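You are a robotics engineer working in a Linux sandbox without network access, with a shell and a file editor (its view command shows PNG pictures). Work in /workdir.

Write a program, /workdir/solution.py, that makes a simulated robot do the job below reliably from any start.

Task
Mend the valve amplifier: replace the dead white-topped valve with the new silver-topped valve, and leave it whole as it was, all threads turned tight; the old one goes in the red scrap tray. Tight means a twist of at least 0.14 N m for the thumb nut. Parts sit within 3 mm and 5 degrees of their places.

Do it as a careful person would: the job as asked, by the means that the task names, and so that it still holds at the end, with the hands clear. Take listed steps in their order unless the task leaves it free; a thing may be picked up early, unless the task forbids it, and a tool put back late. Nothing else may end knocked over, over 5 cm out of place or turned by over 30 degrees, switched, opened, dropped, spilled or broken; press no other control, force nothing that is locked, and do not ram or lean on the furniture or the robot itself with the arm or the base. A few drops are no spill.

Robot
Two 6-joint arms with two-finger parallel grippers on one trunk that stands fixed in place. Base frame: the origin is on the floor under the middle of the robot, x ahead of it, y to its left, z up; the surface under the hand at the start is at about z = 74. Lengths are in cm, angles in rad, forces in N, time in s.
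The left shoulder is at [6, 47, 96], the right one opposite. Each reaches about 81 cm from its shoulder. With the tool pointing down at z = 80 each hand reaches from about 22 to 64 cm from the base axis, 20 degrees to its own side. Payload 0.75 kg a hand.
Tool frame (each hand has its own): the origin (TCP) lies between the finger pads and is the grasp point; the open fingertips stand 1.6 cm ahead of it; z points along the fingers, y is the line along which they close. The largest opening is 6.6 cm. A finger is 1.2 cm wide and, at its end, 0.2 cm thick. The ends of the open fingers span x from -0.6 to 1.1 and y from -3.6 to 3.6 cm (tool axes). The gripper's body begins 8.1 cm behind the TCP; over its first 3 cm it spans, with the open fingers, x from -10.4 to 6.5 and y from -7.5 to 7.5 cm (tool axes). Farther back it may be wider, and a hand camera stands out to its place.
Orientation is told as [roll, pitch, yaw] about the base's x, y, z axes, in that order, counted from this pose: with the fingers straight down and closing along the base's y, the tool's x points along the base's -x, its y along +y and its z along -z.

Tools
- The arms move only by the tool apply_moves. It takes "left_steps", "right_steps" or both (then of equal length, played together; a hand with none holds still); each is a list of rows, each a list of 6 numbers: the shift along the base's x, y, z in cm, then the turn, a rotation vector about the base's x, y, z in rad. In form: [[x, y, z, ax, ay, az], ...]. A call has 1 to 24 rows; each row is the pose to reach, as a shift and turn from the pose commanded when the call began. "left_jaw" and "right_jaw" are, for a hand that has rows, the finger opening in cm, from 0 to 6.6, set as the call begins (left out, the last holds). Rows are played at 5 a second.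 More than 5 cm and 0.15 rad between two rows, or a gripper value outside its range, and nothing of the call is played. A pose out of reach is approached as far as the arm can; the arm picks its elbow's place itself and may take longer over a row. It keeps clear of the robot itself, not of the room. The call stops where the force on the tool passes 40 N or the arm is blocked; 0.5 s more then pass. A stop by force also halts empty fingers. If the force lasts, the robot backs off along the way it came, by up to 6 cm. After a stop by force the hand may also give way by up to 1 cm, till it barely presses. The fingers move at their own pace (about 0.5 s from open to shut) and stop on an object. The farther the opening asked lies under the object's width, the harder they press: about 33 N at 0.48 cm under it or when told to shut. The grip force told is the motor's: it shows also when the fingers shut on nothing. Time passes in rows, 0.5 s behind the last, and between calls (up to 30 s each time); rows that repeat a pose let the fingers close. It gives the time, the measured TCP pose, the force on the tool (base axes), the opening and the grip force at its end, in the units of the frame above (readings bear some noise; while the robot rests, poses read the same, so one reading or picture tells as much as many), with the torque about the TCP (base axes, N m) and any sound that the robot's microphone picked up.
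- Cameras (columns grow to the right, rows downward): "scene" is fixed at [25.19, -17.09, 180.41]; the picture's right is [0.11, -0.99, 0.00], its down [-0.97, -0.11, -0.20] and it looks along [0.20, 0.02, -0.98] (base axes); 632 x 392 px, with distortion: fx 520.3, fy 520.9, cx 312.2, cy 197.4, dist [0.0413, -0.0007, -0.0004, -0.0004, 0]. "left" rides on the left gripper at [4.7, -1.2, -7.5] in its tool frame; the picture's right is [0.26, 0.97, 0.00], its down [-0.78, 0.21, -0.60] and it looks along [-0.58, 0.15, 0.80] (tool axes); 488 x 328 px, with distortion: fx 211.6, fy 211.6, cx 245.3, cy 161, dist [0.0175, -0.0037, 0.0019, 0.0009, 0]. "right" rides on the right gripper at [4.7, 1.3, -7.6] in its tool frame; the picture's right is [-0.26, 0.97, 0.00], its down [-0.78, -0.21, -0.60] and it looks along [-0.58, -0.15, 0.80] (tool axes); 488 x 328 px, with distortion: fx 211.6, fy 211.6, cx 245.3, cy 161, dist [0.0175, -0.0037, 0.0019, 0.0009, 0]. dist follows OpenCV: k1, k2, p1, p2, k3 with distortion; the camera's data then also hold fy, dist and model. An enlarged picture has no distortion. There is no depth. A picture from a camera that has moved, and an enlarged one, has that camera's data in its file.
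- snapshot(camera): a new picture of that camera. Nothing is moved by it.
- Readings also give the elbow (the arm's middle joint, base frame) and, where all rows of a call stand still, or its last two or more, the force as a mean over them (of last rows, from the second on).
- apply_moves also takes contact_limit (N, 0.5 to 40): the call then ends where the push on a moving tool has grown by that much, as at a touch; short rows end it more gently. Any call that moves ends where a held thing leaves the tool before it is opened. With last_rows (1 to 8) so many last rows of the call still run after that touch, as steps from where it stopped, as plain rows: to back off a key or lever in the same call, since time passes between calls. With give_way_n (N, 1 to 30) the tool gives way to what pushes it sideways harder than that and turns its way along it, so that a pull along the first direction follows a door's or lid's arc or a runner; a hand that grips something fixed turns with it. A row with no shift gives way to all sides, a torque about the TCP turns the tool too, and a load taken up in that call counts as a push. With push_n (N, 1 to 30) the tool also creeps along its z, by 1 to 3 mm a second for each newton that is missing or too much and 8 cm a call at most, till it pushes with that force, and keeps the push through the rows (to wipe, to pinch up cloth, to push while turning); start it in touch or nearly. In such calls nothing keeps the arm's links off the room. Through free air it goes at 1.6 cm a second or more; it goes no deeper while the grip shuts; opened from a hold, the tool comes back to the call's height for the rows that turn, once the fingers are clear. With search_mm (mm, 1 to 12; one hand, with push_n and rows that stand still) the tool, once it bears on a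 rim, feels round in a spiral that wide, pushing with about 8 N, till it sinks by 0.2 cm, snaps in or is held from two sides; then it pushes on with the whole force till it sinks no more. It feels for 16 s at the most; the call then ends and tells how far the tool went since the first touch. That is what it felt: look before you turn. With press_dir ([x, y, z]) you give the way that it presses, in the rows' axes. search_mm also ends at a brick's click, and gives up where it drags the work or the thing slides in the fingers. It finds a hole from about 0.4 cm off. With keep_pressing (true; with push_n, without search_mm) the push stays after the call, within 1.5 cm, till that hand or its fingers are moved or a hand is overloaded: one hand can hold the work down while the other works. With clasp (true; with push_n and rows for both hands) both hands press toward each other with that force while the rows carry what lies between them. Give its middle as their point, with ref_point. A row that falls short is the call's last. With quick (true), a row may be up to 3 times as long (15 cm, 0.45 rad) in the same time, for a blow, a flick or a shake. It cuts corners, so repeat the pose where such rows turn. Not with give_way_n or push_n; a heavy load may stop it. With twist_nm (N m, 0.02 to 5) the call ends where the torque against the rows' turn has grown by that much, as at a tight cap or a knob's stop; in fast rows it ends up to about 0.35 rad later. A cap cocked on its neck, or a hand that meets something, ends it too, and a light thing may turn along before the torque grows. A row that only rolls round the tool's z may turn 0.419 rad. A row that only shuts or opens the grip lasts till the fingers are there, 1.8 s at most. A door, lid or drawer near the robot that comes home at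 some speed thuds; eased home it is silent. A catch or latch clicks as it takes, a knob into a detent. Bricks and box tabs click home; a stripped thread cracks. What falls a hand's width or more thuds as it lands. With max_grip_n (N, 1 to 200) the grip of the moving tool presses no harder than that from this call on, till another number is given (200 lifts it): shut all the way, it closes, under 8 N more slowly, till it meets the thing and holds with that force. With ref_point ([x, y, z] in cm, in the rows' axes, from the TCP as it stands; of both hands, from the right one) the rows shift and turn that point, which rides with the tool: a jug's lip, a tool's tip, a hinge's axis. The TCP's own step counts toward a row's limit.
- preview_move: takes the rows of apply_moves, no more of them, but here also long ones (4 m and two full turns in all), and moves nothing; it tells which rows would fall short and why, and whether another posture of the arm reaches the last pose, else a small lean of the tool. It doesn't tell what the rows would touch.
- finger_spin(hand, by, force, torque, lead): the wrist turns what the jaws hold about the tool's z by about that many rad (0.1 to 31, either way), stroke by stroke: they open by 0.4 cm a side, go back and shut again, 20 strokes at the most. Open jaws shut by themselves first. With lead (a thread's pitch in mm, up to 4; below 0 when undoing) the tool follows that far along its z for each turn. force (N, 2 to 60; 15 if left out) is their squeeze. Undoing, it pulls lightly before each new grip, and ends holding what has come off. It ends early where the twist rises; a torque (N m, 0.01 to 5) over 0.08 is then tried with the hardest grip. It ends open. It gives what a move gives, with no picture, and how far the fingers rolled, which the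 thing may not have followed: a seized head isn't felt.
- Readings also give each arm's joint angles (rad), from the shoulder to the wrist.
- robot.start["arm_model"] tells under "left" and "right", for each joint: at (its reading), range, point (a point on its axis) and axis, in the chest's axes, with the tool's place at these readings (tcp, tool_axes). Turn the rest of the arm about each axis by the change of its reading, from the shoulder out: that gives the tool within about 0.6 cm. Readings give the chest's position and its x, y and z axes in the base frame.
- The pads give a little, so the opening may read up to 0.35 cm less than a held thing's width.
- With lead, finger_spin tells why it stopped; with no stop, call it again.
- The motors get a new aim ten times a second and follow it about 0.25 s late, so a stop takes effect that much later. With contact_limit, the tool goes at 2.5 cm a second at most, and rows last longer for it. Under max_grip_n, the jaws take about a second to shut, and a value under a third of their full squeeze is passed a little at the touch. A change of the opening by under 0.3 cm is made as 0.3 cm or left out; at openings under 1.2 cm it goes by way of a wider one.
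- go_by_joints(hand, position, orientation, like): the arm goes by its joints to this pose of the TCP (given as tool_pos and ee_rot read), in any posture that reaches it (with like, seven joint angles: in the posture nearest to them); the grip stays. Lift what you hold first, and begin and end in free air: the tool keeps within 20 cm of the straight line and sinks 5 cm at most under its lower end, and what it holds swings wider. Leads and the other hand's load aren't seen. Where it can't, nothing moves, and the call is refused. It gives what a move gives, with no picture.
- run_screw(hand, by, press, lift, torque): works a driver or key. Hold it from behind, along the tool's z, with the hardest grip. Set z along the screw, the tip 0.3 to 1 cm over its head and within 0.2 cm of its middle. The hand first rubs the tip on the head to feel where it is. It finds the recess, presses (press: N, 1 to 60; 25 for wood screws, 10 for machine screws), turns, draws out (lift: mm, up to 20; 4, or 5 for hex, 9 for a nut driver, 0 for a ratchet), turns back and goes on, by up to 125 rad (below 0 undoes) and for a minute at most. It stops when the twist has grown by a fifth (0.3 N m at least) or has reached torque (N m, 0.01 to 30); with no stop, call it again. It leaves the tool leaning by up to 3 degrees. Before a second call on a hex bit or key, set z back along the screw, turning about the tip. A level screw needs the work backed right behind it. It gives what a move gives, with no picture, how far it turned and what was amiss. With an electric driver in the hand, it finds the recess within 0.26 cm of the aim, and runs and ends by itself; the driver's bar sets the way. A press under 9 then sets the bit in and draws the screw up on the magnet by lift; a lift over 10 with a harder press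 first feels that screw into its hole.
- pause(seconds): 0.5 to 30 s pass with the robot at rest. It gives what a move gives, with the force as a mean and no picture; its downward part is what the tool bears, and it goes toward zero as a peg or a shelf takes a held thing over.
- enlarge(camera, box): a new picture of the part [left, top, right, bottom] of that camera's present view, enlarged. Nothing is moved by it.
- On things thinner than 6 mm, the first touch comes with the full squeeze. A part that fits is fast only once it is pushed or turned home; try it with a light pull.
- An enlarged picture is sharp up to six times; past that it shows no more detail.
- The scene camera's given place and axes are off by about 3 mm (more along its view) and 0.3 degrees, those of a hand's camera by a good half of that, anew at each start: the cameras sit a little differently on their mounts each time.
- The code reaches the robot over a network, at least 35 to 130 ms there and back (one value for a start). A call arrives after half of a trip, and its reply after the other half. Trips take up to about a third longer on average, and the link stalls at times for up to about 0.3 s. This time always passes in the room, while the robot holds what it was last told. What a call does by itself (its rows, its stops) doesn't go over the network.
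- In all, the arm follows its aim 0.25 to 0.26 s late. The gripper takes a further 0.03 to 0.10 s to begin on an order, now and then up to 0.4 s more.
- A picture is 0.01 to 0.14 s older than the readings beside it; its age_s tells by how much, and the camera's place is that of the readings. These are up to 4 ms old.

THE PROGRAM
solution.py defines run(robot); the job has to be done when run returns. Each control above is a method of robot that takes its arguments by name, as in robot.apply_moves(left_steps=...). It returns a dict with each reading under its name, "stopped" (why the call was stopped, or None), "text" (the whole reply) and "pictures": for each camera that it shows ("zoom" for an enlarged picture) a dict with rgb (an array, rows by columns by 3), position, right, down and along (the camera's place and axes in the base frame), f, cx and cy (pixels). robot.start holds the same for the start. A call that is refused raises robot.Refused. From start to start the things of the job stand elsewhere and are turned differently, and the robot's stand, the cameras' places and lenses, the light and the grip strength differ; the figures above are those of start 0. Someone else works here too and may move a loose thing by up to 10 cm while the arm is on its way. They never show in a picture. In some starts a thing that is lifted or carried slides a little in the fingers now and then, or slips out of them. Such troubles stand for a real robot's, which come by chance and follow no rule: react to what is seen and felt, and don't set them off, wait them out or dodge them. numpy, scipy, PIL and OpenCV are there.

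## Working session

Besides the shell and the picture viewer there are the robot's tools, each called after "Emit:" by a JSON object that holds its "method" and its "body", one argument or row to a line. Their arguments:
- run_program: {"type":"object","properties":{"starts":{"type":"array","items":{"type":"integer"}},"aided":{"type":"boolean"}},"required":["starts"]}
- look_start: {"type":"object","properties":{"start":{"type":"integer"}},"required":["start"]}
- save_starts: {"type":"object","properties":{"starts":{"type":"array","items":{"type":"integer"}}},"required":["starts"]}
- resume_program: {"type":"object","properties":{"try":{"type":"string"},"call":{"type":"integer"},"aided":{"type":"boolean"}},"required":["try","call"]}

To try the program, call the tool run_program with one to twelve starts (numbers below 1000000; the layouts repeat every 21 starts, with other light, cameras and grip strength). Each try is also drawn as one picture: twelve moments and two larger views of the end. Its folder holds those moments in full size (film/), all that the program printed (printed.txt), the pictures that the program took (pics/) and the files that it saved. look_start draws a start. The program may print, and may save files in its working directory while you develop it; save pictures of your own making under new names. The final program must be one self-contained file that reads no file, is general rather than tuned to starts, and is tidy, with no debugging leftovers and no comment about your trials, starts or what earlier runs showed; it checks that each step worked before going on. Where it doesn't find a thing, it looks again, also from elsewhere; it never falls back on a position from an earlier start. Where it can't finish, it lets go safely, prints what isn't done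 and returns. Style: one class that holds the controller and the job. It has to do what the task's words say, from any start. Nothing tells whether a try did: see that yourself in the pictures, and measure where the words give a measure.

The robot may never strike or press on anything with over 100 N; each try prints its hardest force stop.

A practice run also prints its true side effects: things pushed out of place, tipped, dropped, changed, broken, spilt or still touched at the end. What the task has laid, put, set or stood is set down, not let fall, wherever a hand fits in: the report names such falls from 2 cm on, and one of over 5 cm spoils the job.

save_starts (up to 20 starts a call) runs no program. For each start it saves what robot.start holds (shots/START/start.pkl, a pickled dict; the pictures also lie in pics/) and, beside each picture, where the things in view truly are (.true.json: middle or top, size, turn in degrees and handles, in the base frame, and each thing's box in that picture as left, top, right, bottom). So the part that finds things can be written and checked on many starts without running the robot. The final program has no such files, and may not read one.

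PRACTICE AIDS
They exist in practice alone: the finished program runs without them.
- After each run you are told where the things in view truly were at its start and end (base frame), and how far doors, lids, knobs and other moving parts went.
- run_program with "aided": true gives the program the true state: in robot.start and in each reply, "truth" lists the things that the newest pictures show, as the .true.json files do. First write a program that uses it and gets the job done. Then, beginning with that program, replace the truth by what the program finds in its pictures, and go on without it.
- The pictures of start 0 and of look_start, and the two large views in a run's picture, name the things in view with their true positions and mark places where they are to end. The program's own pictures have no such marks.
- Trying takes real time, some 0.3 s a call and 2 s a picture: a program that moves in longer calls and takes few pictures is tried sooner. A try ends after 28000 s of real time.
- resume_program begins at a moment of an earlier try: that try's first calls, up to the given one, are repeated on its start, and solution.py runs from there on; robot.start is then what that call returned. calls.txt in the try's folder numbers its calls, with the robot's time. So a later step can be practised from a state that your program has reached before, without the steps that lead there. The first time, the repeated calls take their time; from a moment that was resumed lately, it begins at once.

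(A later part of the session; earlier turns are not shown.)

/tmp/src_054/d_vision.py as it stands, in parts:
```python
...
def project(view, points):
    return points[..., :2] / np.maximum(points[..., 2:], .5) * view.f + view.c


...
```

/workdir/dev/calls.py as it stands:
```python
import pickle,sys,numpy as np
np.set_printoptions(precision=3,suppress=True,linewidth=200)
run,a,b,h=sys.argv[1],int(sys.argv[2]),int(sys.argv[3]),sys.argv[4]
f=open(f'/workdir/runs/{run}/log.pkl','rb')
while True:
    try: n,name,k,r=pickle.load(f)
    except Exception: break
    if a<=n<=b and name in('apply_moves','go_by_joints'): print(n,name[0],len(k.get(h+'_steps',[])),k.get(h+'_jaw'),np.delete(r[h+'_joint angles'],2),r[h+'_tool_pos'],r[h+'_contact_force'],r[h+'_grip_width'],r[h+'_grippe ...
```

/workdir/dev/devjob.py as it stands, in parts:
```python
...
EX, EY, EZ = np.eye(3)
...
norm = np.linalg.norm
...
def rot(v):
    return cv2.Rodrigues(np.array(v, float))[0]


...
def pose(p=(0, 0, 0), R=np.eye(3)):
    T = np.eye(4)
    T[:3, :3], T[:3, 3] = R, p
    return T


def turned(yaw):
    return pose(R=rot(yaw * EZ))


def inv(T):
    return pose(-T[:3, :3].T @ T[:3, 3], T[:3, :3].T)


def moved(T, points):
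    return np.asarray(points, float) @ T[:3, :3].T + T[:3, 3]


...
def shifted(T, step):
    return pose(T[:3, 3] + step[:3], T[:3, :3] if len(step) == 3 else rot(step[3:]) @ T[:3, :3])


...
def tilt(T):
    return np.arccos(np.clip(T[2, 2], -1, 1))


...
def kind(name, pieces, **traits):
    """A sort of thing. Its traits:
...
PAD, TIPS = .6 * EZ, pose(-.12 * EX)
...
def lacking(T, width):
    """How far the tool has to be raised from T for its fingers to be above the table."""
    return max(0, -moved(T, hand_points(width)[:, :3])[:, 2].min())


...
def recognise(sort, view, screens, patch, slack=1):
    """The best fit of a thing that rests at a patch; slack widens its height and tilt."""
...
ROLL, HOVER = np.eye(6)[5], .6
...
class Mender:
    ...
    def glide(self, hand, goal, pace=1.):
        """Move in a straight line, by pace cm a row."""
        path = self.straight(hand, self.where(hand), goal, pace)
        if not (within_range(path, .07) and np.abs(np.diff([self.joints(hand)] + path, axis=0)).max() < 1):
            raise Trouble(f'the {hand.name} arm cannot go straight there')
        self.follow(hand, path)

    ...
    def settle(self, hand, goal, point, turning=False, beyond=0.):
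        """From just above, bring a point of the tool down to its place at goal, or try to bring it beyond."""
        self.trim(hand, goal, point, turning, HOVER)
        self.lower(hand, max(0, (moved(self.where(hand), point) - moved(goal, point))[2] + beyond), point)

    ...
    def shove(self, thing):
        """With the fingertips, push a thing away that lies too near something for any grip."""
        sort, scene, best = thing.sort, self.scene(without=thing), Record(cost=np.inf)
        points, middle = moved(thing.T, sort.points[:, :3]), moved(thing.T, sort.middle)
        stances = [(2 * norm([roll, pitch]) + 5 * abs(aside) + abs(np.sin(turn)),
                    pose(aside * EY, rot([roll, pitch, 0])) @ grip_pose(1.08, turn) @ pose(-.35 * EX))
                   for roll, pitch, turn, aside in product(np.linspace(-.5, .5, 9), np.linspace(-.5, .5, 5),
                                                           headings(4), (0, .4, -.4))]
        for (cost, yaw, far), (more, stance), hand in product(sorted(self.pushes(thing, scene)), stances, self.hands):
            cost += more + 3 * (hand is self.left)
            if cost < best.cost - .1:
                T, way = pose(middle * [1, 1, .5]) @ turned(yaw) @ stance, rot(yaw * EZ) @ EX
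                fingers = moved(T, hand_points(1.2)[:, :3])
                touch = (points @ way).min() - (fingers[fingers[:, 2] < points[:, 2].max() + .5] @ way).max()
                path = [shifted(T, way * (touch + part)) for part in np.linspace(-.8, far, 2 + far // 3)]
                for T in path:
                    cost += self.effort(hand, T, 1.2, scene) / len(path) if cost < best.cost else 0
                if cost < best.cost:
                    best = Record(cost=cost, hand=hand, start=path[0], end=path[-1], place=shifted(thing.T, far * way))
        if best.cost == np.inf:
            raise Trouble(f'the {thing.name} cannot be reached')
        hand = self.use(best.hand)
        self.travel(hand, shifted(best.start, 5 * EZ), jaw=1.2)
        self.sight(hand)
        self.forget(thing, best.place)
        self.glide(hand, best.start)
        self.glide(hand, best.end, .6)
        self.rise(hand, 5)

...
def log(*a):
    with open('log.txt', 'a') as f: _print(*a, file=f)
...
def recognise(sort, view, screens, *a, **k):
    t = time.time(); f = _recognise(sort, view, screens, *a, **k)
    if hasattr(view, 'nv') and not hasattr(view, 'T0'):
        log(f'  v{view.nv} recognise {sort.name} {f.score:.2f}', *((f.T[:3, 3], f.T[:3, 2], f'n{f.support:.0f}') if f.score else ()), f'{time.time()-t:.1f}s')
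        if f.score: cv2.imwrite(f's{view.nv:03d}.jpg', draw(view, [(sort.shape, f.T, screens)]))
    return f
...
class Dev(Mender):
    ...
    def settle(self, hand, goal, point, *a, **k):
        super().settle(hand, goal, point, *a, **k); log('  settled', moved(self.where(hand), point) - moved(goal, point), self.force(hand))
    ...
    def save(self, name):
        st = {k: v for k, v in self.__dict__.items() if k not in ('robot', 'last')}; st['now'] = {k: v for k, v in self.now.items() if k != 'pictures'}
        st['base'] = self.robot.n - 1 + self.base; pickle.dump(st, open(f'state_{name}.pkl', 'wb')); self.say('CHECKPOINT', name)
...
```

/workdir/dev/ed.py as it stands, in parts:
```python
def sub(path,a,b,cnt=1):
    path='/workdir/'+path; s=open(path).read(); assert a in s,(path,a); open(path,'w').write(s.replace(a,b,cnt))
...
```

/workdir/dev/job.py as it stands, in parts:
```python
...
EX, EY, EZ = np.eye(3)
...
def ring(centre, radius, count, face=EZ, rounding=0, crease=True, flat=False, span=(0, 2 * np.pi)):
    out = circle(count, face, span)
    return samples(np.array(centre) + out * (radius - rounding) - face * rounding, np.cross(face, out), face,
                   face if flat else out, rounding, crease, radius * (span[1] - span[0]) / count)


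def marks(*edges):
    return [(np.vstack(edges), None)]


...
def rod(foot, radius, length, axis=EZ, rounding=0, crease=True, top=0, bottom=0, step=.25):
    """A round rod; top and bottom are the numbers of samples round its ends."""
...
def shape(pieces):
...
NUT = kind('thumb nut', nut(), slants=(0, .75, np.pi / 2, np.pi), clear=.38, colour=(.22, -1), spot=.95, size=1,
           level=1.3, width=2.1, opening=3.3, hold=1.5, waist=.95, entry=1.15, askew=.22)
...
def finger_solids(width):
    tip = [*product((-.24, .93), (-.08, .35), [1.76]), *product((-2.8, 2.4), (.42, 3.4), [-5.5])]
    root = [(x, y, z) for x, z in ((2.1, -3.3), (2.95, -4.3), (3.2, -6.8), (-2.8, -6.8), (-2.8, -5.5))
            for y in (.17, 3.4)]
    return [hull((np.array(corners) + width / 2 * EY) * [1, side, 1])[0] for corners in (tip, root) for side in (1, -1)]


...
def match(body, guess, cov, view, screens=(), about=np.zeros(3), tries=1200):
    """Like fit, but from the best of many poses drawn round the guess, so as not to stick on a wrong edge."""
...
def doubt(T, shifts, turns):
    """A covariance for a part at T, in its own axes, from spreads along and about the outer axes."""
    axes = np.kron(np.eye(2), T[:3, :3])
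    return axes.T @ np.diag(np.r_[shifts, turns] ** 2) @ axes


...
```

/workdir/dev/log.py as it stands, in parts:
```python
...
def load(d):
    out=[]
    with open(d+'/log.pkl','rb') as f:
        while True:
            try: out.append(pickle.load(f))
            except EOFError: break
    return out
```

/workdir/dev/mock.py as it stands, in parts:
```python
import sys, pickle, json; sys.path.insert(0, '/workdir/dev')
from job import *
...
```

```bash
cd /workdir; awk '/==== 15/{f=1} f' runs/060_start11/log.txt | grep -v "tint" | cut -c1-170 | head -24; echo; echo ------17; grep -v "tint\|stroke\|locate" runs/060_start17/log.txt | awk '/TESTDROP right/{f=1} f' | grep -v trim | cut -c1-200 | head -42
```

```text
[374s c245] ==== 15 tighten the right nut
[374s c245] plan right nut inf 0.0s
[374s c245] plan right nut inf 0.1s
  v45 locate r 0.78 n138 far 1.3 [-0.14  0.26  0.02] [-0.  -0.2  0. ] 
     STOPPED: stopped in row 5 (right hand): the force on the tool passed its limit at 46 N (the readings are from after the stop); the commanded pose is now the measured
[402s c250] RECOVER <run_path>.Trouble: the right arm was stopped (stopped in row 5 (right hand): the force on the tool passed its limit at 46 N (the readings are from af
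  v46 locate r 0.80 n122 far 0.8 [-0.01  0.04  0.03] [ 0.1 -0.3  0.1] 
  v47 recognise thumb nut 0.55 [ -3.28 -14.26   1.5 ] [ 0.  0. -1.] n65 0.9s
[406s c256] plan right nut inf 0.0s
[406s c256] plan right nut inf 0.1s
  v48 locate r 0.78 n135 far 0.6 [-0.05 -0.03 -0.09] [-0.   0.  -0.1] 
     STOPPED: stopped in row 5 (right hand): the force on the tool passed its limit at 42 N (the readings are from after the stop); the commanded pose is now the measured
[430s c260] RECOVER <run_path>.Trouble: the right arm was stopped (stopped in row 5 (right hand): the force on the tool passed its limit at 42 N (the readings are from af
  v49 locate r 0.80 n124 far 0.6 [0.02 0.08 0.04] [ 0.2 -0.2  0.1] 
  v50 recognise thumb nut 0.54 [ -3.25 -14.27   1.4 ] [ 0. -0. -1.] n50 1.0s
[434s c266] plan right nut inf 0.0s
[434s c266] plan right nut inf 0.1s
  v51 locate r 0.77 n136 far 0.4 [-0.01 -0.04 -0.04] [-0.1 -0.  -0.1] 
     STOPPED: stopped in row 5 (right hand): the force on the tool passed its limit at 43 N (the readings are from after the stop); the commanded pose is now the measured
[460s c270] RECOVER <run_path>.Trouble: the right arm was stopped (stopped in row 5 (right hand): the force on the tool passed its limit at 43 N (the readings are from af
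  v52 locate r 0.79 n124 far 0.4 [ 0.03 -0.02  0.  ] [ 0.1 -0.1 -0.1] 
  v53 recognise thumb nut 0.56 [ -3.26 -14.27   1.43] [ 0.  0. -1.] n56 1.0s
[463s c276] plan right nut inf 0.0s
[463s c276] plan right nut inf 0.1s

------17
[270s c187] TESTDROP right nut [-1.53 -9.8  19.14]
     heard: thud call 188
[274s c189] RECOVER <run_path>.Trouble: test drop
  v44 spot right nut 0.16 n69 [ 0.11 -8.03 13.34] by [ 0.11 -0.23 -0.62] [-1.1  1.1  0. ] BAD
  v45 recognise thumb nut 0.59 [ -1.37 -15.73  -0.44] [-0. -0.  1.] n57 0.9s
[275s c193] CHECKPOINT 3
[275s c193] ==== 3 undo the left nut
  v47 spot left nut 0.56 n71 [ 0.02  7.79 13.52] by [ 0.02 -0.01  0.02] [0. 0. 0.] 
  settled [-0.14 -0.01 -0.47] [-13.4 -12.9  -1.7]
[392s c252] grasp left nut 2.08 [9.7 9.2 1.6]
  v48 inspect left nut 0.77 n44 [ 0.05 -0.03 -0.14] [0.  0.2 0. ] 
[395s c255] height left nut seen 1.53 joints [-0.1  -0.09  1.51] force [-8.9 -7.5 -2.4]
[395s c255] plan left nut 0.06 0.0s right  -> [-11.  -15.5   0. ] [0.49 0.4  2.16 0.07 0.64 0.5 ]
[398s c256] TESTDROP left nut [-1.88  3.79 19.27]
[401s c258] RECOVER <run_path>.Trouble: test drop
  v50 recognise thumb nut 0.31 [-7.31  6.03  1.47] [ 0.  0. -1.] n10 1.0s
  v51 recognise thumb nut 0.60 [-1.91  3.77 13.71] [ 0. -0.  1.] n61 0.7s
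[402s c262] plan left nut 0.51 0.1s right [0.73 0.67 1.1  0.06 1.41 0.01] -> [-11.  -15.5   0. ] [0.49 0.4  2.15 0.06 0.63 0.51]
  v53 spot left nut 0.63 n71 [-1.95  3.85 13.5 ] by [-0.04  0.08  0.  ] [-0.1 -0.1 -0. ] 
  settled [-0.02  0.03  0.18] [1.8 1.  3.5]
[417s c271] grasp left nut 2.08 [ 0.1 -0.1 -0.3]
  v54 inspect left nut 0.63 n43 [-0.06 -0.02  0.06] [ 0.   0.3 -0. ] 
[429s c280] release left nut off [-0.01 -0.01 -0.02] force [-2.3 -2.   7.1]
  v56 spot left nut 0.50 n72 [-11.45 -15.72   0.03] by [-0.14 -0.08  0.03] [0.  0.1 0. ] 
[431s c284] CHECKPOINT 4
[431s c284] ==== 15 tighten the right nut
[431s c284] plan right nut inf 0.0s
[431s c284] plan right nut inf 0.1s
  v59 recognise thumb nut 0.43 [ -4.84 -15.56   1.49] [ 0.  0. -1.] n72 1.1s
[452s c292] plan right nut inf 0.0s
[452s c292] plan right nut 33.82 0.5s right [ 0.44  0.46  2.14 -0.14  0.35 -2.7 ] -> [-10.   -27.     1.46] [-0.03  0.39  2.28  0.58  0.57  1.09]
  v61 spot right nut 0.46 n72 [ -4.74 -15.59   1.46] by [ 0.1  -0.04 -0.  ] [-0.  -0.2 -0. ] 
  settled [0.3  0.23 0.39] [-10.2  -5.6  12.8]
[474s c302] grasp right nut 2.08 [1.9 2.  0.2]
  v62 inspect right nut 0.54 n60 [ 0.05 -0.03  0.03] [ 0.  -0.9  0. ] 
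[499s c313] release right nut off [ 0.01 -0.    0.  ] force [1.7 1.  8.4]
  v64 spot right nut 0.43 n73 [-10.39 -27.02   1.45] by [-0.02  0.02 -0.01] [ 0.  0. -0.] 
  v66 recognise thumb nut 0.52 [-10.4  -27.02  -0.37] [0. 0. 1.] n56 1.1s
[501s c319] plan right nut 0.51 0.8s right [0.14 0.36 2.28 0.07 0.56 0.21] -> [ 0.  -7.8 13.5] [ 0.52  0.48  1.45  0.07  1.26 -0.25]
  v68 spot right nut 0.36 n70 [-10.29 -26.95  -0.12] by [ 0.1   0.06 -0.12] [ 0.1  0.  -0. ] 
  settled [ 0.17 -0.03 -0.03] [-2.9  0.2  2.6]
[516s c329] grasp right nut 2.05 [-0.8  0.3  0.4]
```

```bash
cd /workdir; awk '/TESTDROP/{f=1} f' runs/060_start4/log.txt | grep -v "tint\|locate\|recognise valve 0.00" | cut -c1-170 | grep -v "recognise valve 0\.[12]" | head -50
```

```text
[41s c33] TESTDROP new valve [  4.39 -20.82   6.56]
[44s c35] RECOVER <run_path>.Trouble: test drop
  v15 recognise valve 0.70 [ 22.36 -28.82   1.36] [0.09 1.   0.  ] n34 0.7s
  v24 recognise valve 0.44 [ 4.93 27.44  1.35] [-1.    0.02  0.  ] n62 0.6s
[93s c70] RECOVER <run_path>.Trouble: the new valve was not found
  v42 recognise valve 0.44 [ 5.11 27.44  1.39] [-1.    0.01  0.  ] n66 0.6s
  v49 recognise valve 0.31 [-3.01 17.91  1.52] [ 1.   -0.04  0.  ] n48 0.8s
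[144s c104] RECOVER <run_path>.Trouble: the new valve was not found
  v61 recognise valve 0.37 [ 4.95 27.63  1.42] [-1.   -0.01  0.  ] n53 0.7s
[185s c130] plan new valve inf 0.0s
[185s c130] plan new valve 7.18 0.8s left [ 0.76  0.79  1.41 -0.28  0.77  0.97] -> [-14.     8.     1.47] [ 1.06  0.83  1.32  0.07  0.85 -0.61]
  v67 spot new valve 0.29 n74 [-1.52 18.42  1.33] by [-0.28  0.15  0.02] [ 0.   1.9 -5.6] BAD
[194s c133] RECOVER <run_path>.Trouble: the new valve is not where it was
  v69 recognise valve 0.34 [-2.68 28.09  2.32] [1.   0.03 0.  ] n93 0.9s
  v70 recognise valve 0.32 [-1.88 18.32  1.82] [ 1.   -0.01 -0.  ] n63 0.8s
  v71 recognise valve 0.38 [ 4.51 18.38  1.55] [-1.   -0.03  0.  ] n80 0.7s
[203s c144] plan new valve inf 0.0s
[203s c144] plan new valve 6.60 3.0s left [ 0.44  0.97  1.06  0.21  1.52 -2.75] -> [-14.    -8.     1.47] [ 1.09  0.95  1.14  0.32  0.63 -0.75]
  v77 spot new valve 0.29 n91 [-2.83 28.11  2.48] by [-0.3   0.14 -0.34] [ 0.1 -1.6 -1.4] BAD
[218s c148] RECOVER <run_path>.Trouble: the new valve is not where it was
  v80 recognise valve 0.35 [-1.91 18.26  1.78] [ 1.   -0.02 -0.  ] n80 0.8s
  v81 recognise valve 0.31 [ 3.37 28.07  2.25] [-1.    0.03  0.  ] n90 0.7s
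  v83 recognise valve 0.32 [-2.62 27.36  1.94] [-0.04 -1.   -0.  ] n86 0.8s
  v85 recognise valve 0.34 [ 2.86 18.23  1.9 ] [-1.   -0.02  0.  ] n96 0.7s
  v86 recognise valve 0.36 [ 2.97 18.03  1.5 ] [-1.   -0.02 -0.  ] n81 0.7s
  v87 recognise valve 0.31 [-3.13 28.21  1.92] [ 1.   -0.02  0.  ] n84 0.7s
  v88 recognise valve 0.34 [ 2.76 18.    1.46] [-1.   -0.02  0.  ] n84 0.7s
[253s c171] plan new valve inf 0.0s
[253s c171] plan new valve 5.68 2.0s left [ 0.81  0.68  1.57 -0.29  0.71  0.97] -> [-14.    -8.     1.47] [ 1.1   0.99  1.03  0.22  0.76 -0.65]
  v94 spot new valve 0.38 n100 [ 3.28 18.38  2.89] by [ 1.35 -0.3   0.24] [ 0.1 -3.9 -0.6] 
  trim [-0.14  0.08  0.47] -> [ 0.08 -0.08  0.4 ] [-0.1 -0.6 -0.7] 2 calls
  settled [ 0.04 -0.01 -0.04] [-3.8  4.2  3. ]
[270s c181] grasp new valve 0.24 [ 2.6 -2.2 -1.3]
[270s c181] RECOVER <run_path>.Trouble: the new valve is not where it was
  v97 recognise valve 0.34 [-2.57 29.59  2.31] [1.   0.02 0.  ] n93 0.8s
  v99 recognise valve 0.36 [-2.93 24.05  1.84] [-0.03  1.   -0.  ] n94 0.7s
  v100 recognise valve 0.34 [-2.9  23.98  1.94] [-0.03  1.   -0.  ] n96 0.6s
[282s c191] plan new valve inf 0.0s
[282s c191] plan new valve 6.35 2.2s left [0.51 0.56 1.86 0.36 0.59 1.77] -> [-14.    -8.     1.47] [1.12 1.07 0.83 0.11 0.98 2.59]
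  v102 spot new valve 0.32 n103 [-2.83 24.22  1.84] by [ 0.1   0.17 -0.01] [-0.   0.  -0.6] 
  trim [0.03 0.01 0.57] -> [ 0.21 -0.08  0.46] [-0.1 -0.7 -0.1] 2 calls
  settled [0.05 0.07 0.05] [-1.9  1.4  2.9]
[297s c201] grasp new valve 0.24 [ 3.1 -0.1 -0.2]
[297s c201] RECOVER <run_path>.Trouble: the new valve is not where it was
  v106 recognise valve 0.35 [-1.39 29.37  2.13] [1.   0.02 0.  ] n95 0.7s
  v107 recognise valve 0.39 [ 4.23 19.35  2.09] [-1.   -0.02 -0.  ] n90 0.7s
[305s c209] plan new valve inf 0.0s
[305s c209] plan new valve inf 0.1s
  v111 recognise valve 0.32 [-2.6  20.69  1.6 ] [0.5  0.86 0.  ] n48 0.8s
  v113 recognise valve 0.33 [-4.37 32.01  1.34] [ 0.89 -0.46 -0.  ] n87 0.6s
```

```bash
cd /workdir; sed -n '60,222p' src/d_vision.py
```

```text
    profile = cv2.remap(view.image, pixels, None, cv2.INTER_LINEAR, borderMode=cv2.BORDER_REPLICATE)
    profile = profile.reshape(len(across), 3, -1, 3).mean(1)
    slope = norm(profile[:, 2:] - profile[:, :-2], axis=2)
    a, b, c = slope[:, :-2], slope[:, 1:-1], slope[:, 2:]
    power = np.where((b >= a) & (b > c), b / (10 + .06 * norm(profile[:, 2:-2], axis=2)), 0)
    place = steps[2:-2] + np.clip(.5 * (a - c) / np.minimum(a - 2 * b + c, -1e-6), -.5, .5)
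    best = np.argsort(-power, axis=1)[:, :3]
    power = np.take_along_axis(power, best, 1)
    return np.take_along_axis(place, best, 1), np.where(power > .35, power ** 2 / (1 + power ** 2), 0)


def fit(body, guess, cov, views, screens=(), about=np.zeros(3), reaches=(6, 3), start=None):
    """Pull a shape onto the edges of some views. The score is the share of its outline that is found."""
    T, prior = guess if start is None else start, np.linalg.inv(cov)
    for reach in reaches:
        rows = []
        for view in views:
            edge, M = outline(body, T, view, screens), inv(view.T) @ T
            if len(edge.points):
                ahead = moved(M, edge.points)
                pull = np.c_[edge.normals, -(edge.normals * ahead[:, :2]).sum(1) / ahead[:, 2]]
                pull = pull * (view.f / ahead[:, 2:]) @ M[:3, :3]
                rows.append((np.c_[pull, np.cross(edge.points - about, pull)], edge.weights[:, None],
                             *crossings(view, edge, reach)))
        if not rows:
            return Record(T=T, cov=cov, score=0, support=0, surprise=0)
        J, weights, place, power = map(np.vstack, zip(*rows))
        strayed, step = offset(T, guess, about), np.zeros(6)
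        for blur in np.geomspace(reach * .6, max(.6, reach * .15), 8):
            match = power * np.exp(-.5 * ((place - (J @ step)[:, None]) / blur) ** 2)
            match *= weights / (match.sum(1, keepdims=True) + .08) / (4 * max(blur, 1) ** 2)
            information = J.T @ (J * match.sum(1, keepdims=True)) + prior
            step = np.linalg.solve(information, J.T @ (match * place).sum(1) - prior @ strayed)
        T = nudged(T, step, about)
    found = (weights * power * np.exp(-.5 * ((place - (J @ step)[:, None]) / 1.2) ** 2)).max(1).sum()
    strayed = offset(T, guess, about)
    return Record(T=T, cov=np.linalg.inv(information), score=found / (weights.sum() + 2), support=weights.sum(),
                  surprise=np.sqrt(strayed @ prior @ strayed))


def edge_maps(view, blur):
    """For twelve directions, how much nearer each pixel is to such an edge than its surroundings are."""
    if blur not in view.maps:
        image = cv2.GaussianBlur(view.image, (0, 0), .8)
        gx, gy = cv2.Sobel(image, cv2.CV_32F, 1, 0) / 4, cv2.Sobel(image, cv2.CV_32F, 0, 1) / 4
        xx, xy, yy = (gx * gx).sum(2), (gx * gy).sum(2), (gy * gy).sum(2)
        power = (xx + yy) / (8 + .05 * norm(image, axis=2)) ** 2
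        angle, maps = .5 * np.arctan2(2 * xy, xx - yy), []
        for k in range(12):
            near = (power / (1 + power) * np.cos(angle - k * np.pi / 12) ** 24).astype(np.float32)
            near = cv2.GaussianBlur(cv2.dilate(near, np.ones((blur | 1, blur | 1), np.uint8)), (0, 0), blur * .6)
            maps.append(np.pad(near - .7 * cv2.GaussianBlur(near, (0, 0), blur * 2.5), 1))
        view.maps[blur] = np.array(maps)
    return view.maps[blur]


def rate(view, edge, T, steps, about, blur):
    """How well an outline, nudged by each of many steps, lies on the view's edges."""
    pick = np.linspace(0, len(edge.points) - 1, min(200, len(edge.points))).astype(int)
    M, (height, width) = inv(view.T) @ T, view.image.shape[:2]
    turns = (M[:3, :3] @ Rotation.from_rotvec(steps[:, 3:]).as_matrix()).transpose(0, 2, 1)
    pixels = project(view, (edge.points[pick] - about) @ turns + moved(M, about + steps[:, :3])[:, None]) + 1.5
    angle = np.arctan2(edge.normals[pick, 1], edge.normals[pick, 0]) + (steps[:, 3:] @ M[2, :3])[:, None]
    values = edge_maps(view, blur)[np.round(angle * 12 / np.pi).astype(int) % 12,
                                   np.clip(pixels[..., 1], 0, height + 1).astype(int),
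                                   np.clip(pixels[..., 0], 0, width + 1).astype(int)]
    return values @ edge.weights[pick] / (edge.weights[pick].sum() + 2)


def match(body, guess, cov, view, screens=(), about=np.zeros(3), tries=1200):
    """Like fit, but from the best of many poses drawn round the guess, so as not to stick on a wrong edge."""
    edge, starts = outline(body, guess, view, screens, margin=-30), [guess]
    if len(edge.points) >= 12:
        spread, random = np.linalg.cholesky(cov).T, np.random.default_rng(0)
        draws = random.normal(size=(tries, 6)) * 1.3
        for blur, stride in zip((7, 7, 4, 4, 2, 2), .35 * .7 ** np.arange(6)):
            merit = rate(view, edge, guess, draws @ spread, about, blur) - .004 * (draws ** 2).sum(1)
            best = draws[np.argsort(-merit)[:50]]
            jitter = random.normal(size=(300, 6)) * random.uniform(.2, 1, (300, 1)) * stride
            draws = np.vstack([best, np.repeat(best, 6, axis=0) + jitter])
        starts += [nudged(guess, draw @ spread, about) for draw in best[[0, 10, 40]]]
    fits = [fit(body, guess, cov * 4, [view], screens, about, (5, 3), start) for start in starts]
    return max(fits, key=lambda found: found.score - .005 * found.surprise ** 2)


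def chroma(rgb):
    """The logarithms of red and blue over green."""
    logs = np.log(rgb + 10.)
    return logs[..., ::2] - logs[..., 1:2]


def colour_cast(rgb):
    """The chroma of a picture that shows mostly the grey table and the black fingers."""
    pixels = rgb.reshape(-1, 3)
    return np.median(chroma(pixels[pixels.sum(1) > pixels.sum(1).mean()]), axis=0)


def colours(view, points):
    pixels = np.round(project(view, moved(inv(view.T), points))).astype(int)
    return view.image[pixels[:, 1], pixels[:, 0]]


def tint(view, points, colour):
    """How much of a colour, or of darkness, a view shows at some points: up to 1, below 0 if far too much."""
    rgb = colours(view, points)
    if colour is None:
        return np.clip(1.6 - 2 * rgb.sum(1) / np.percentile(view.image[::4, ::4].sum(2), 70), 0, 1)
    colour = np.array(colour) / np.dot(colour, colour)
    along, across = ((chroma(rgb) - view.cast) @ np.c_[colour, colour @ [[0, 1], [-1, 0]]]).T
    hue = np.exp(-(across / (.35 * np.maximum(along, .6))) ** 2)
    return np.clip(along, 0, 1) * hue - 2 * np.clip(along - 2.3, 0, 1)


def doubt(T, shifts, turns):
    """A covariance for a part at T, in its own axes, from spreads along and about the outer axes."""
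    axes = np.kron(np.eye(2), T[:3, :3])
    return axes.T @ np.diag(np.r_[shifts, turns] ** 2) @ axes


def is_round(sort, T):
    """Whether a thing in this pose looks the same from all sides."""
    return not sort.folds and abs(T[2, 2]) > .99


def settled(T, sort, rest, height):
    """The nearest pose in which a thing rests in a given way on a level surface."""
    R = T[:3, :3] @ rest[:3, :3].T
    flat = pose(height * EZ) @ turned(np.arctan2(R[1, 0] - R[0, 1], R[0, 0] + R[1, 1])) @ rest
    return shifted(flat, (moved(T, sort.middle) - moved(flat, sort.middle)) * [1, 1, 0])


def patches(sort, view, screens, centre, radius, floor=shape([])):
    """Where, within a square on the table or on a floor, a view shows a thing's colour; the clearest first."""
    step = max(.3, sort.size / 4)
    grid = on_top(floor, square(radius, step) + [centre[0], centre[1], 0]) + sort.level * EZ
    seen, heat = in_sight(view, grid, screens), np.zeros(len(grid), np.float32)
    heat[seen] = tint(view, grid[seen], sort.colour)
    heat = cv2.GaussianBlur(heat.reshape(round(len(grid) ** .5), -1), (0, 0), .6 * sort.size / step)
    peaks = np.flatnonzero((heat == cv2.dilate(heat, np.ones((9, 9), np.uint8))) & (heat > .2))
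    return grid[peaks[np.argsort(grid[peaks, 2] - 3 * heat.flat[peaks])]]


def recognise(sort, view, screens, patch, slack=1):
    """The best fit of a thing that rests at a patch; slack widens its height and tilt."""
    offsets, fits = square(max(1.2 * sort.size, .6 * sort.span), .15 * sort.size), []
    blur = int(np.clip(.2 * sort.size * view.f / norm(view.T[:3, 3] - patch), 2, 7))
    for rest in sort.rests:
        period, rated = .1 if is_round(sort, rest) else 2 * np.pi / max(1, sort.folds), []
        for yaw in np.arange(-period / 2, period / 2, np.pi / 18):
            T = pose(patch - sort.level * EZ) @ turned(yaw) @ rest
            edge = outline(sort.shape, T, view, screens)
            if len(edge.points) >= 12:
                merit = rate(view, edge, T, np.c_[offsets @ T[:3, :3], 0 * offsets], np.zeros(3), blur)
                rated.append((merit.max(), shifted(T, offsets[merit.argmax()])))
        starts = [T for _, T in sorted(rated, key=lambda item: -item[0])]
        for T in starts[:3] + [T for T in starts if T[:3, 2] @ starts[0][:3, 2] < .5][:1]:
            swing = .001 if is_round(sort, T) else .08
            cov = doubt(T, [.2 * sort.size, .2 * sort.size, .2 * slack], [.006 * slack, .006 * slack, swing])
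            fits.append(match(sort.shape, T, cov, view, screens, sort.middle, tries=600))
            fits[-1].rest = rest
    return max(fits, key=lambda found: (found.score - .25) * found.support ** .5, default=Record(score=0, support=0))
```

```bash
cd /workdir; python3 dev/calls.py 060_start11 246 250 right; python3 - <<'E'
from PIL import Image, ImageDraw
fs=['060_start17/s045.jpg','060_start17/s059.jpg','060_start17/s066.jpg','060_start17/v066.png','060_start11/d045.jpg','060_start11/d046.jpg']
W=Image.new('RGB',(488*3,328*2))
for i,f in enumerate(fs):
    im=Image.open('/workdir/runs/'+f).resize((488,328)); ImageDraw.Draw(im).text((4,4),f,fill=(255,255,0)); W.paste(im,(488*(i%3),328*(i//3)))
W.save('/tmp/m.png')
E
```

```text
246 a 24 1.2 [ 0.78   0.066  2.353 -1.285  0.504 -2.059] [39.02, -27.36, 88.09] [5.5, 6.9, -4.6] 1.19 0.0 -0.19 
247 a 5 1.2 [ 0.775  0.314  2.384 -1.805  0.48  -1.473] [38.95, -27.26, 80.51] [1.6, 1.5, 3.1] 1.19 0.1 0.02 
249 a 6 None [ 0.771  0.492  2.37  -2.082  0.541 -1.154] [38.95, -27.42, 75.72] [-17.4, -8.1, 25.3] 1.1 0.0 -0.03 
250 a 8 None [ 0.761  0.489  2.381 -2.143  0.534 -1.129] [38.97, -27.44, 75.77] [-0.3, 1.4, 2.3] 1.19 0.1 -0.03 
```

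View /tmp/m.png

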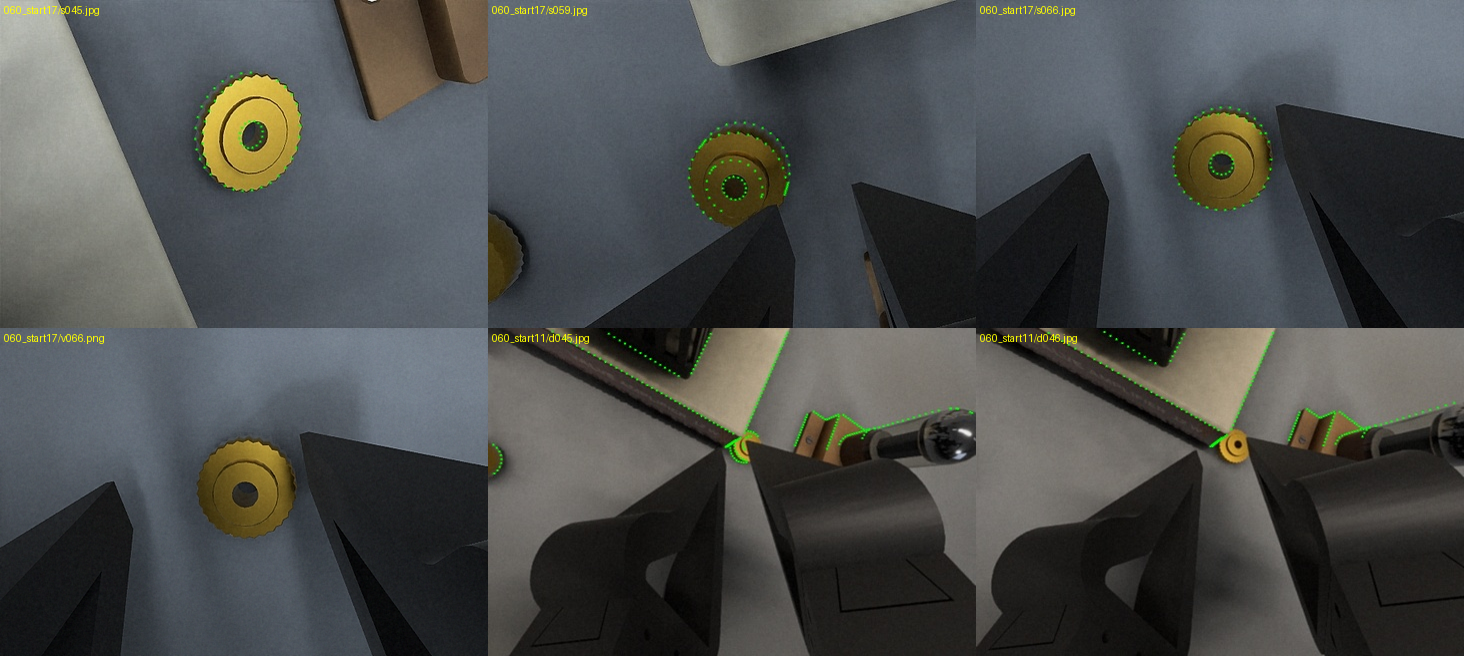

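```bash
cd /workdir; python3 - <<'E'
import sys; sys.path.insert(0,'/workdir/dev')
from ed import *
sub(G, '''                T, way = pose(middle * [1, 1, .5]) @ turned(yaw) @ stance, rot(yaw * EZ) @ EX
''', '''                T, way = pose([*middle[:2], min(middle[2], .6)]) @ turned(yaw) @ stance, rot(yaw * EZ) @ EX
''')
sub(G, '''            if cost < best.cost - .1:
                T, way''', '''            if cost < best.cost - .1:
                T, way''')
sub(G, '''        for (cost, yaw, far), (more, stance), hand in product(''', '''        stances = [(cost, shifted(T, lacking(T, 1.2) * EZ)) for cost, T in stances]
        for (cost, yaw, far), (more, stance), hand in product(''')
sub(G, '''        self.glide(hand, best.start)
        self.glide(hand, best.end, .6)''', '''        self.glide(hand, shifted(best.start, 1.5 * EZ))
        self.glide(hand, shifted(best.start, HOVER * EZ), .4)
        self.settle(hand, best.start, PAD)
        self.glide(hand, best.end, .6)''')
E
dev/build.sh; sed -n 1,58p src/d_vision.py; cat > /tmp/n1.py <<'E'
import sys, glob, re, pickle; sys.path.insert(0,'/workdir/dev')
from mock import *
items=[]
for p in sorted(glob.glob('/workdir/runs/0[3-6]*/log.txt')):
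    d=p[:-8]; L=[(int(m[1]),float(m[2]),np.array(m[3].split(),float),np.array(m[4].split(),float),int(m[5])) for m in re.finditer(r'v(\d+) recognise thumb nut (\S+) \[(.*?)\] \[(.*?)\] n(\d+)',open(p).read())]
    L=[l for l in L if l[1]>.38 and l[4]>30]
    if not L: continue
    notes={}; f=open(d+'/log.pkl','rb')
    while True:
        try: n,name,k,r=pickle.load(f)
        except Exception: break
        if name=='note' and 'view' in k: notes[k['nv']]=k
    seen=[]
    for nv,s,pos,z,n in L:
        k=notes[nv]
        if any(norm(k['T'][:3,3]-q)<1.5 and norm(pos[:2]-pp)<1 for q,pp in seen): continue
        seen.append((k['T'][:3,3],pos[:2])); items.append(dict(d=d,nv=nv,s=s,pos=pos,z=z,k=k))
pickle.dump(items,open('/tmp/nuts.pkl','wb')); print(len(items))
from PIL import Image, ImageDraw
W=Image.new('RGB',(1600,160*((len(items)+9)//10)))
for i,it in enumerate(items):
    k=it['k']; u=project(Record(f=k['f'],c=k['c']),moved(inv(k['T']),it['pos']+.8*it['z'])); dist=norm(k['T'][:3,3]-it['pos']); r=1.7*k['f']/dist
    im=Image.open(f"{it['d']}/v{it['nv']:03d}.png").crop((int(u[0]-r),int(u[1]-r),int(u[0]+r),int(u[1]+r))).resize((160,160)); ImageDraw.Draw(im).text((2,2),f"{i} z{it['z'][2]:.1f} h{it['pos'][2]:.2f} {it['s']}",fill=(0,255,255)); W.paste(im,(160*(i%10),160*(i//10)))
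W.save('/tmp/m.png')
E
python3 /tmp/n1.py
```

```text
# ------------------------------------------------------------------------------------------------ vision
# A view is an undistorted picture with its focal length f, its centre c, its colour cast and the camera's
# pose T. Screens are pairs of a shape and its pose that may hide what is looked for.

def camera_pose(picture):
    axes = np.c_[picture['right'], picture['down'], picture['along']]
    return pose(picture['position'], Rotation.from_matrix(axes).as_matrix())


def make_view(picture, T, cast):
    return Record(image=cv2.GaussianBlur(picture['rgb'].astype(np.float32), (0, 0), .7), f=picture['f'],
                  c=np.array([picture['cx'], picture['cy']]), T=T, cast=cast, maps={})


def project(view, points):
    return points[..., :2] / np.maximum(points[..., 2:], .5) * view.f + view.c


def in_sight(view, points, screens, margin=3):
    """Which points lie within the picture and behind no screen."""
    ahead = moved(inv(view.T), points)
    pixels = project(view, ahead)
    inside = (pixels > margin) & (pixels < np.array(view.image.shape[1::-1]) - 1 - margin)
    seen = (ahead[:, 2] > 1) & inside.all(1)
    for body, T in screens:
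        seen[seen] = ~hidden(body, moved(inv(T), points[seen]), moved(inv(T), view.T[:3, 3]), .02)
    return seen


def outline(body, T, view, screens=(), margin=3):
    """The edge samples of a shape that a view should show, with their pixels, normals and weights."""
    M = inv(view.T) @ T
    eye, E = inv(M)[:3, 3], body.edges
    point, tangent, first, second, radius = E[:, :3], E[:, 3:6], E[:, 6:9], E[:, 9:12], E[:, 12:13]
    sight, middle = unit(point - eye), unit(first + second)
    a, b, along = (first * sight).sum(1), (second * sight).sum(1), (tangent * sight).sum(1)
    side = ~first.any(1)
    rim, fold = side | (a * b < 0), (a < -.08) & (b < -.08) & (E[:, 13] > 0)
    out = unit(np.cross(tangent, sight))
    out *= np.where(side | ((out * middle).sum(1) > 0), 1, -1)[:, None]
    sine = np.clip(radius / norm(np.cross(point - eye, tangent), axis=1, keepdims=True), -.9, .9)
    out = out * np.sqrt(1 - sine ** 2) - sine * unit(sight - tangent * along[:, None])
    point = point + radius * np.where(rim[:, None], out, middle)
    keep = np.flatnonzero((rim | fold) & (np.abs(along) < .97))
    keep = keep[in_sight(view, moved(T, point[keep]), screens, margin)]
    keep = keep[~hidden(body, point[keep], eye, -.03, E[keep, 15])]
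    ahead = moved(M, point[keep])
    pixels = project(view, ahead)
    run = (project(view, ahead + .01 * tangent[keep] @ M[:3, :3].T) - pixels) / .01
    return Record(points=point[keep], pixels=pixels, normals=unit(run) @ [[0, 1], [-1, 0]],
                  weights=np.minimum(1, (norm(run, axis=1) * E[keep, 14] / 3) ** 2))


def crossings(view, edge, reach):
    """Where the three clearest edges cross each sample's normal, and how clear they are."""
    steps = np.arange(-reach - 2, reach + 3.)
    across = edge.normals[:, None, None] * steps[:, None]
    along = (edge.normals @ [[0, 1], [-1, 0]])[:, None, None] * np.array([-2, 0, 2])[:, None, None]
37
```

View /tmp/m.png

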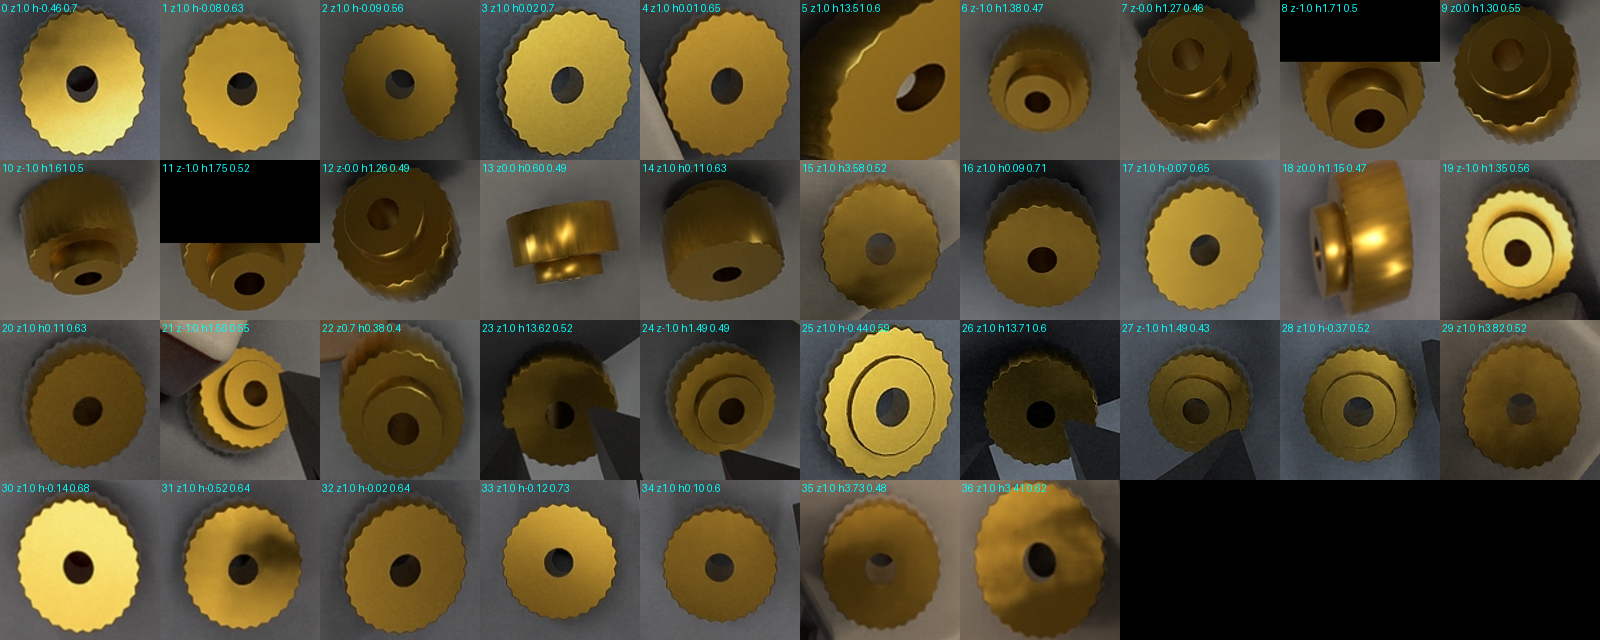

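```bash
cd /workdir; cat > /tmp/n2.py <<'E'
import sys, pickle; sys.path.insert(0,'/workdir/dev')
from mock import *
import job
items=pickle.load(open('/tmp/nuts.pkl','rb'))
def view_of(it):
    k=it['k']; rgb=cv2.imread(f"{it['d']}/v{it['nv']:03d}.png")[:,:,::-1]
    v=Record(image=cv2.GaussianBlur(rgb.astype(np.float32),(0,0),.7),f=k['f'],c=k['c'],T=k['T'],cast=k['cast'],maps={})
    return v,[(shape(finger_solids(k['w'])),k['tool'])]
def model(r,h=.44,hole=.25):
    hub = marks(*[ring([0, 0, z], radius, count, -EZ) for z, radius, count in ((0, r, 20), (h, 1.07, 32))],
                ring([0, 0, 0], hole, 16, -EZ, flat=True), ring([0, 0, 1.46], hole, 16, flat=True))
    return rod([0, 0, h], 1.07, 1.46-h, rounding=.05, top=32, step=.15) + rod([0, 0, 0], r, h, step=.15) + hub
def run(a):
    r,h,hole=a; body=shape(model(r,h,hole)); out=[]
    for i in (6,10,19,21,22,24,25,27,28):
        it=items[i]; v,sc=view_of(it); mid=it['pos']+.73*it['z']; T=pose([mid[0],mid[1],1.46],rot(np.pi*EY))
        out.append(match(body,T,doubt(T,[.2,.2,.2],[.006,.006,.001]),v,sc,NUT.middle,tries=600).score)
    return a,np.mean(out).round(3),np.round(out,2)
if __name__=='__main__':
    from multiprocessing import Pool
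    with Pool(2) as p:
        for r in p.imap(run,[(r,h,hole) for r in (.6,.63,.66,.69) for h in (.38,.44,.5) for hole in (.25,)]+[(.65,.44,.23),(.65,.44,.27)]): print(*r)
E
OMP_NUM_THREADS=1 python3 /tmp/n2.py
```

```text
(0.6, 0.38, 0.25) 0.47 [0.47 0.49 0.56 0.48 0.31 0.51 0.51 0.44 0.45]
(0.6, 0.44, 0.25) 0.468 [0.48 0.5  0.55 0.48 0.31 0.49 0.51 0.43 0.46]
(0.6, 0.5, 0.25) 0.447 [0.45 0.42 0.54 0.44 0.3  0.46 0.52 0.42 0.47]
(0.63, 0.38, 0.25) 0.504 [0.53 0.55 0.6  0.52 0.33 0.53 0.54 0.45 0.49]
(0.63, 0.44, 0.25) 0.508 [0.53 0.54 0.61 0.53 0.33 0.53 0.57 0.44 0.5 ]
(0.63, 0.5, 0.25) 0.49 [0.49 0.48 0.6  0.48 0.34 0.5  0.58 0.43 0.52]
(0.66, 0.38, 0.25) 0.578 [0.57 0.59 0.71 0.62 0.36 0.61 0.65 0.51 0.58]
(0.66, 0.44, 0.25) 0.571 [0.57 0.58 0.7  0.6  0.35 0.6  0.67 0.48 0.58]
(0.66, 0.5, 0.25) 0.54 [0.53 0.5  0.66 0.55 0.35 0.57 0.66 0.48 0.57]
(0.69, 0.38, 0.25) 0.59 [0.57 0.6  0.72 0.63 0.34 0.65 0.69 0.53 0.58]
(0.69, 0.44, 0.25) 0.582 [0.58 0.59 0.7  0.63 0.34 0.63 0.68 0.52 0.57]
(0.69, 0.5, 0.25) 0.555 [0.55 0.51 0.66 0.58 0.34 0.59 0.69 0.49 0.58]
(0.65, 0.44, 0.23) 0.494 [0.52 0.55 0.6  0.5  0.29 0.52 0.55 0.44 0.48]
(0.65, 0.44, 0.27) 0.583 [0.57 0.57 0.69 0.61 0.34 0.61 0.71 0.53 0.62]
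```

```bash
cd /workdir; cat > /tmp/n3.py <<'E'
import sys; sys.path.insert(0,'/tmp')
from n2 import *
def up(hole):
    body=shape(model(.68,.41,hole)); out=[]
    for i in (0,1,2,3,4,16,17,20,30,31,32,33,34):
        it=items[i]; v,sc=view_of(it); T=pose(it['pos'])
        out.append(match(body,T,doubt(T,[.2,.2,.2],[.006,.006,.001]),v,sc,NUT.middle,tries=600).score)
    return hole,np.mean(out).round(3),np.round(out,2)
def classify(i):
    it=items[i]; v,sc=view_of(it); mid=it['pos']+.73*it['z']; floor=0 if mid[2]<3 else 3.8 if mid[2]<8 else 13.5
    res=[]
    for sort in (NUT,NEW):
        f=recognise(sort,v,sc,np.array([mid[0],mid[1],floor+1.3])); res.append(f'{np.degrees(tilt(f.rest)):4.0f} {f.score:.2f}' if f.score else 'none')
    return i,res
NEW=kind('thumb nut', model(.68,.41,.27), slants=(0, .75, np.pi / 2, np.pi), clear=.38, colour=(.22, -1), spot=.95, size=1, level=1.3)
if __name__=='__main__':
    from multiprocessing import Pool
    with Pool(2) as p:
        for r in p.imap(run,[(r,.41,hole) for r in (.66,.68,.70) for hole in (.26,.275,.29)]): print(*r)
        for r in p.imap(up,(.25,.26,.275,.29)): print(*r)
        print(*[f'{i}: {r[0]} |{r[1]}' for i,r in p.imap(classify,range(len(items)))],sep=' ;; ')
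E
OMP_NUM_THREADS=1 python3 /tmp/n3.py
```

```text
(0.66, 0.41, 0.26) 0.605 [0.59 0.61 0.74 0.65 0.37 0.64 0.7  0.53 0.62]
(0.66, 0.41, 0.275) 0.615 [0.58 0.61 0.73 0.65 0.34 0.65 0.75 0.57 0.66]
(0.66, 0.41, 0.29) 0.58 [0.56 0.59 0.68 0.61 0.29 0.61 0.71 0.54 0.63]
(0.68, 0.41, 0.26) 0.628 [0.6  0.63 0.76 0.67 0.36 0.67 0.75 0.56 0.64]
(0.68, 0.41, 0.275) 0.64 [0.6  0.63 0.76 0.68 0.34 0.68 0.8  0.59 0.67]
(0.68, 0.41, 0.29) 0.608 [0.57 0.61 0.72 0.64 0.3  0.65 0.77 0.56 0.65]
(0.7, 0.41, 0.26) 0.61 [0.59 0.63 0.73 0.66 0.34 0.66 0.73 0.57 0.59]
(0.7, 0.41, 0.275) 0.623 [0.59 0.62 0.73 0.67 0.32 0.68 0.77 0.59 0.63]
(0.7, 0.41, 0.29) 0.596 [0.57 0.6  0.68 0.63 0.28 0.65 0.75 0.57 0.64]
0.25 0.653 [0.68 0.63 0.57 0.69 0.66 0.69 0.66 0.62 0.68 0.66 0.64 0.73 0.58]
0.26 0.699 [0.75 0.68 0.6  0.74 0.71 0.72 0.7  0.65 0.73 0.71 0.68 0.79 0.62]
0.275 0.724 [0.8  0.7  0.64 0.79 0.74 0.73 0.73 0.65 0.72 0.72 0.7  0.83 0.65]
0.29 0.672 [0.77 0.64 0.63 0.74 0.68 0.68 0.68 0.6  0.66 0.65 0.64 0.76 0.6 ]
0:    0 0.70 |   0 0.81 ;; 1:    0 0.62 |   0 0.70 ;; 2:    0 0.55 |   0 0.64 ;; 3:    0 0.70 |   0 0.79 ;; 4:    0 0.65 |   0 0.73 ;; 5:    0 0.58 |   0 0.60 ;; 6:  180 0.47 | 180 0.59 ;; 7:   90 0.46 |  90 0.50 ;; 8:  180 0.50 | 180 0.72 ;; 9:   90 0.56 |  90 0.62 ;; 10:  180 0.50 | 180 0.62 ;; 11:  180 0.52 | 180 0.73 ;; 12:   90 0.49 |  90 0.54 ;; 13:   90 0.51 |  90 0.49 ;; 14:    0 0.63 |   0 0.58 ;; 15:    0 0.53 |   0 0.60 ;; 16:    0 0.71 |   0 0.75 ;; 17:    0 0.65 |   0 0.73 ;; 18:   90 0.47 |  90 0.55 ;; 19:  180 0.56 | 180 0.78 ;; 20:    0 0.62 |   0 0.67 ;; 21:  180 0.48 | 180 0.67 ;; 22:   43 0.40 |  43 0.40 ;; 23:    0 0.52 |   0 0.54 ;; 24:  180 0.49 | 180 0.68 ;; 25:    0 0.59 | 180 0.80 ;; 26:    0 0.61 |   0 0.64 ;; 27:  180 0.43 | 180 0.60 ;; 28:    0 0.52 | 180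 0.67 ;; 29:    0 0.52 |   0 0.58 ;; 30:    0 0.68 |   0 0.73 ;; 31:    0 0.64 |   0 0.70 ;; 32:    0 0.64 |   0 0.70 ;; 33:    0 0.73 |   0 0.83 ;; 34:    0 0.60 |   0 0.67 ;; 35:    0 0.48 |   0 0.53 ;; 36:    0 0.62 |   0 0.69
```

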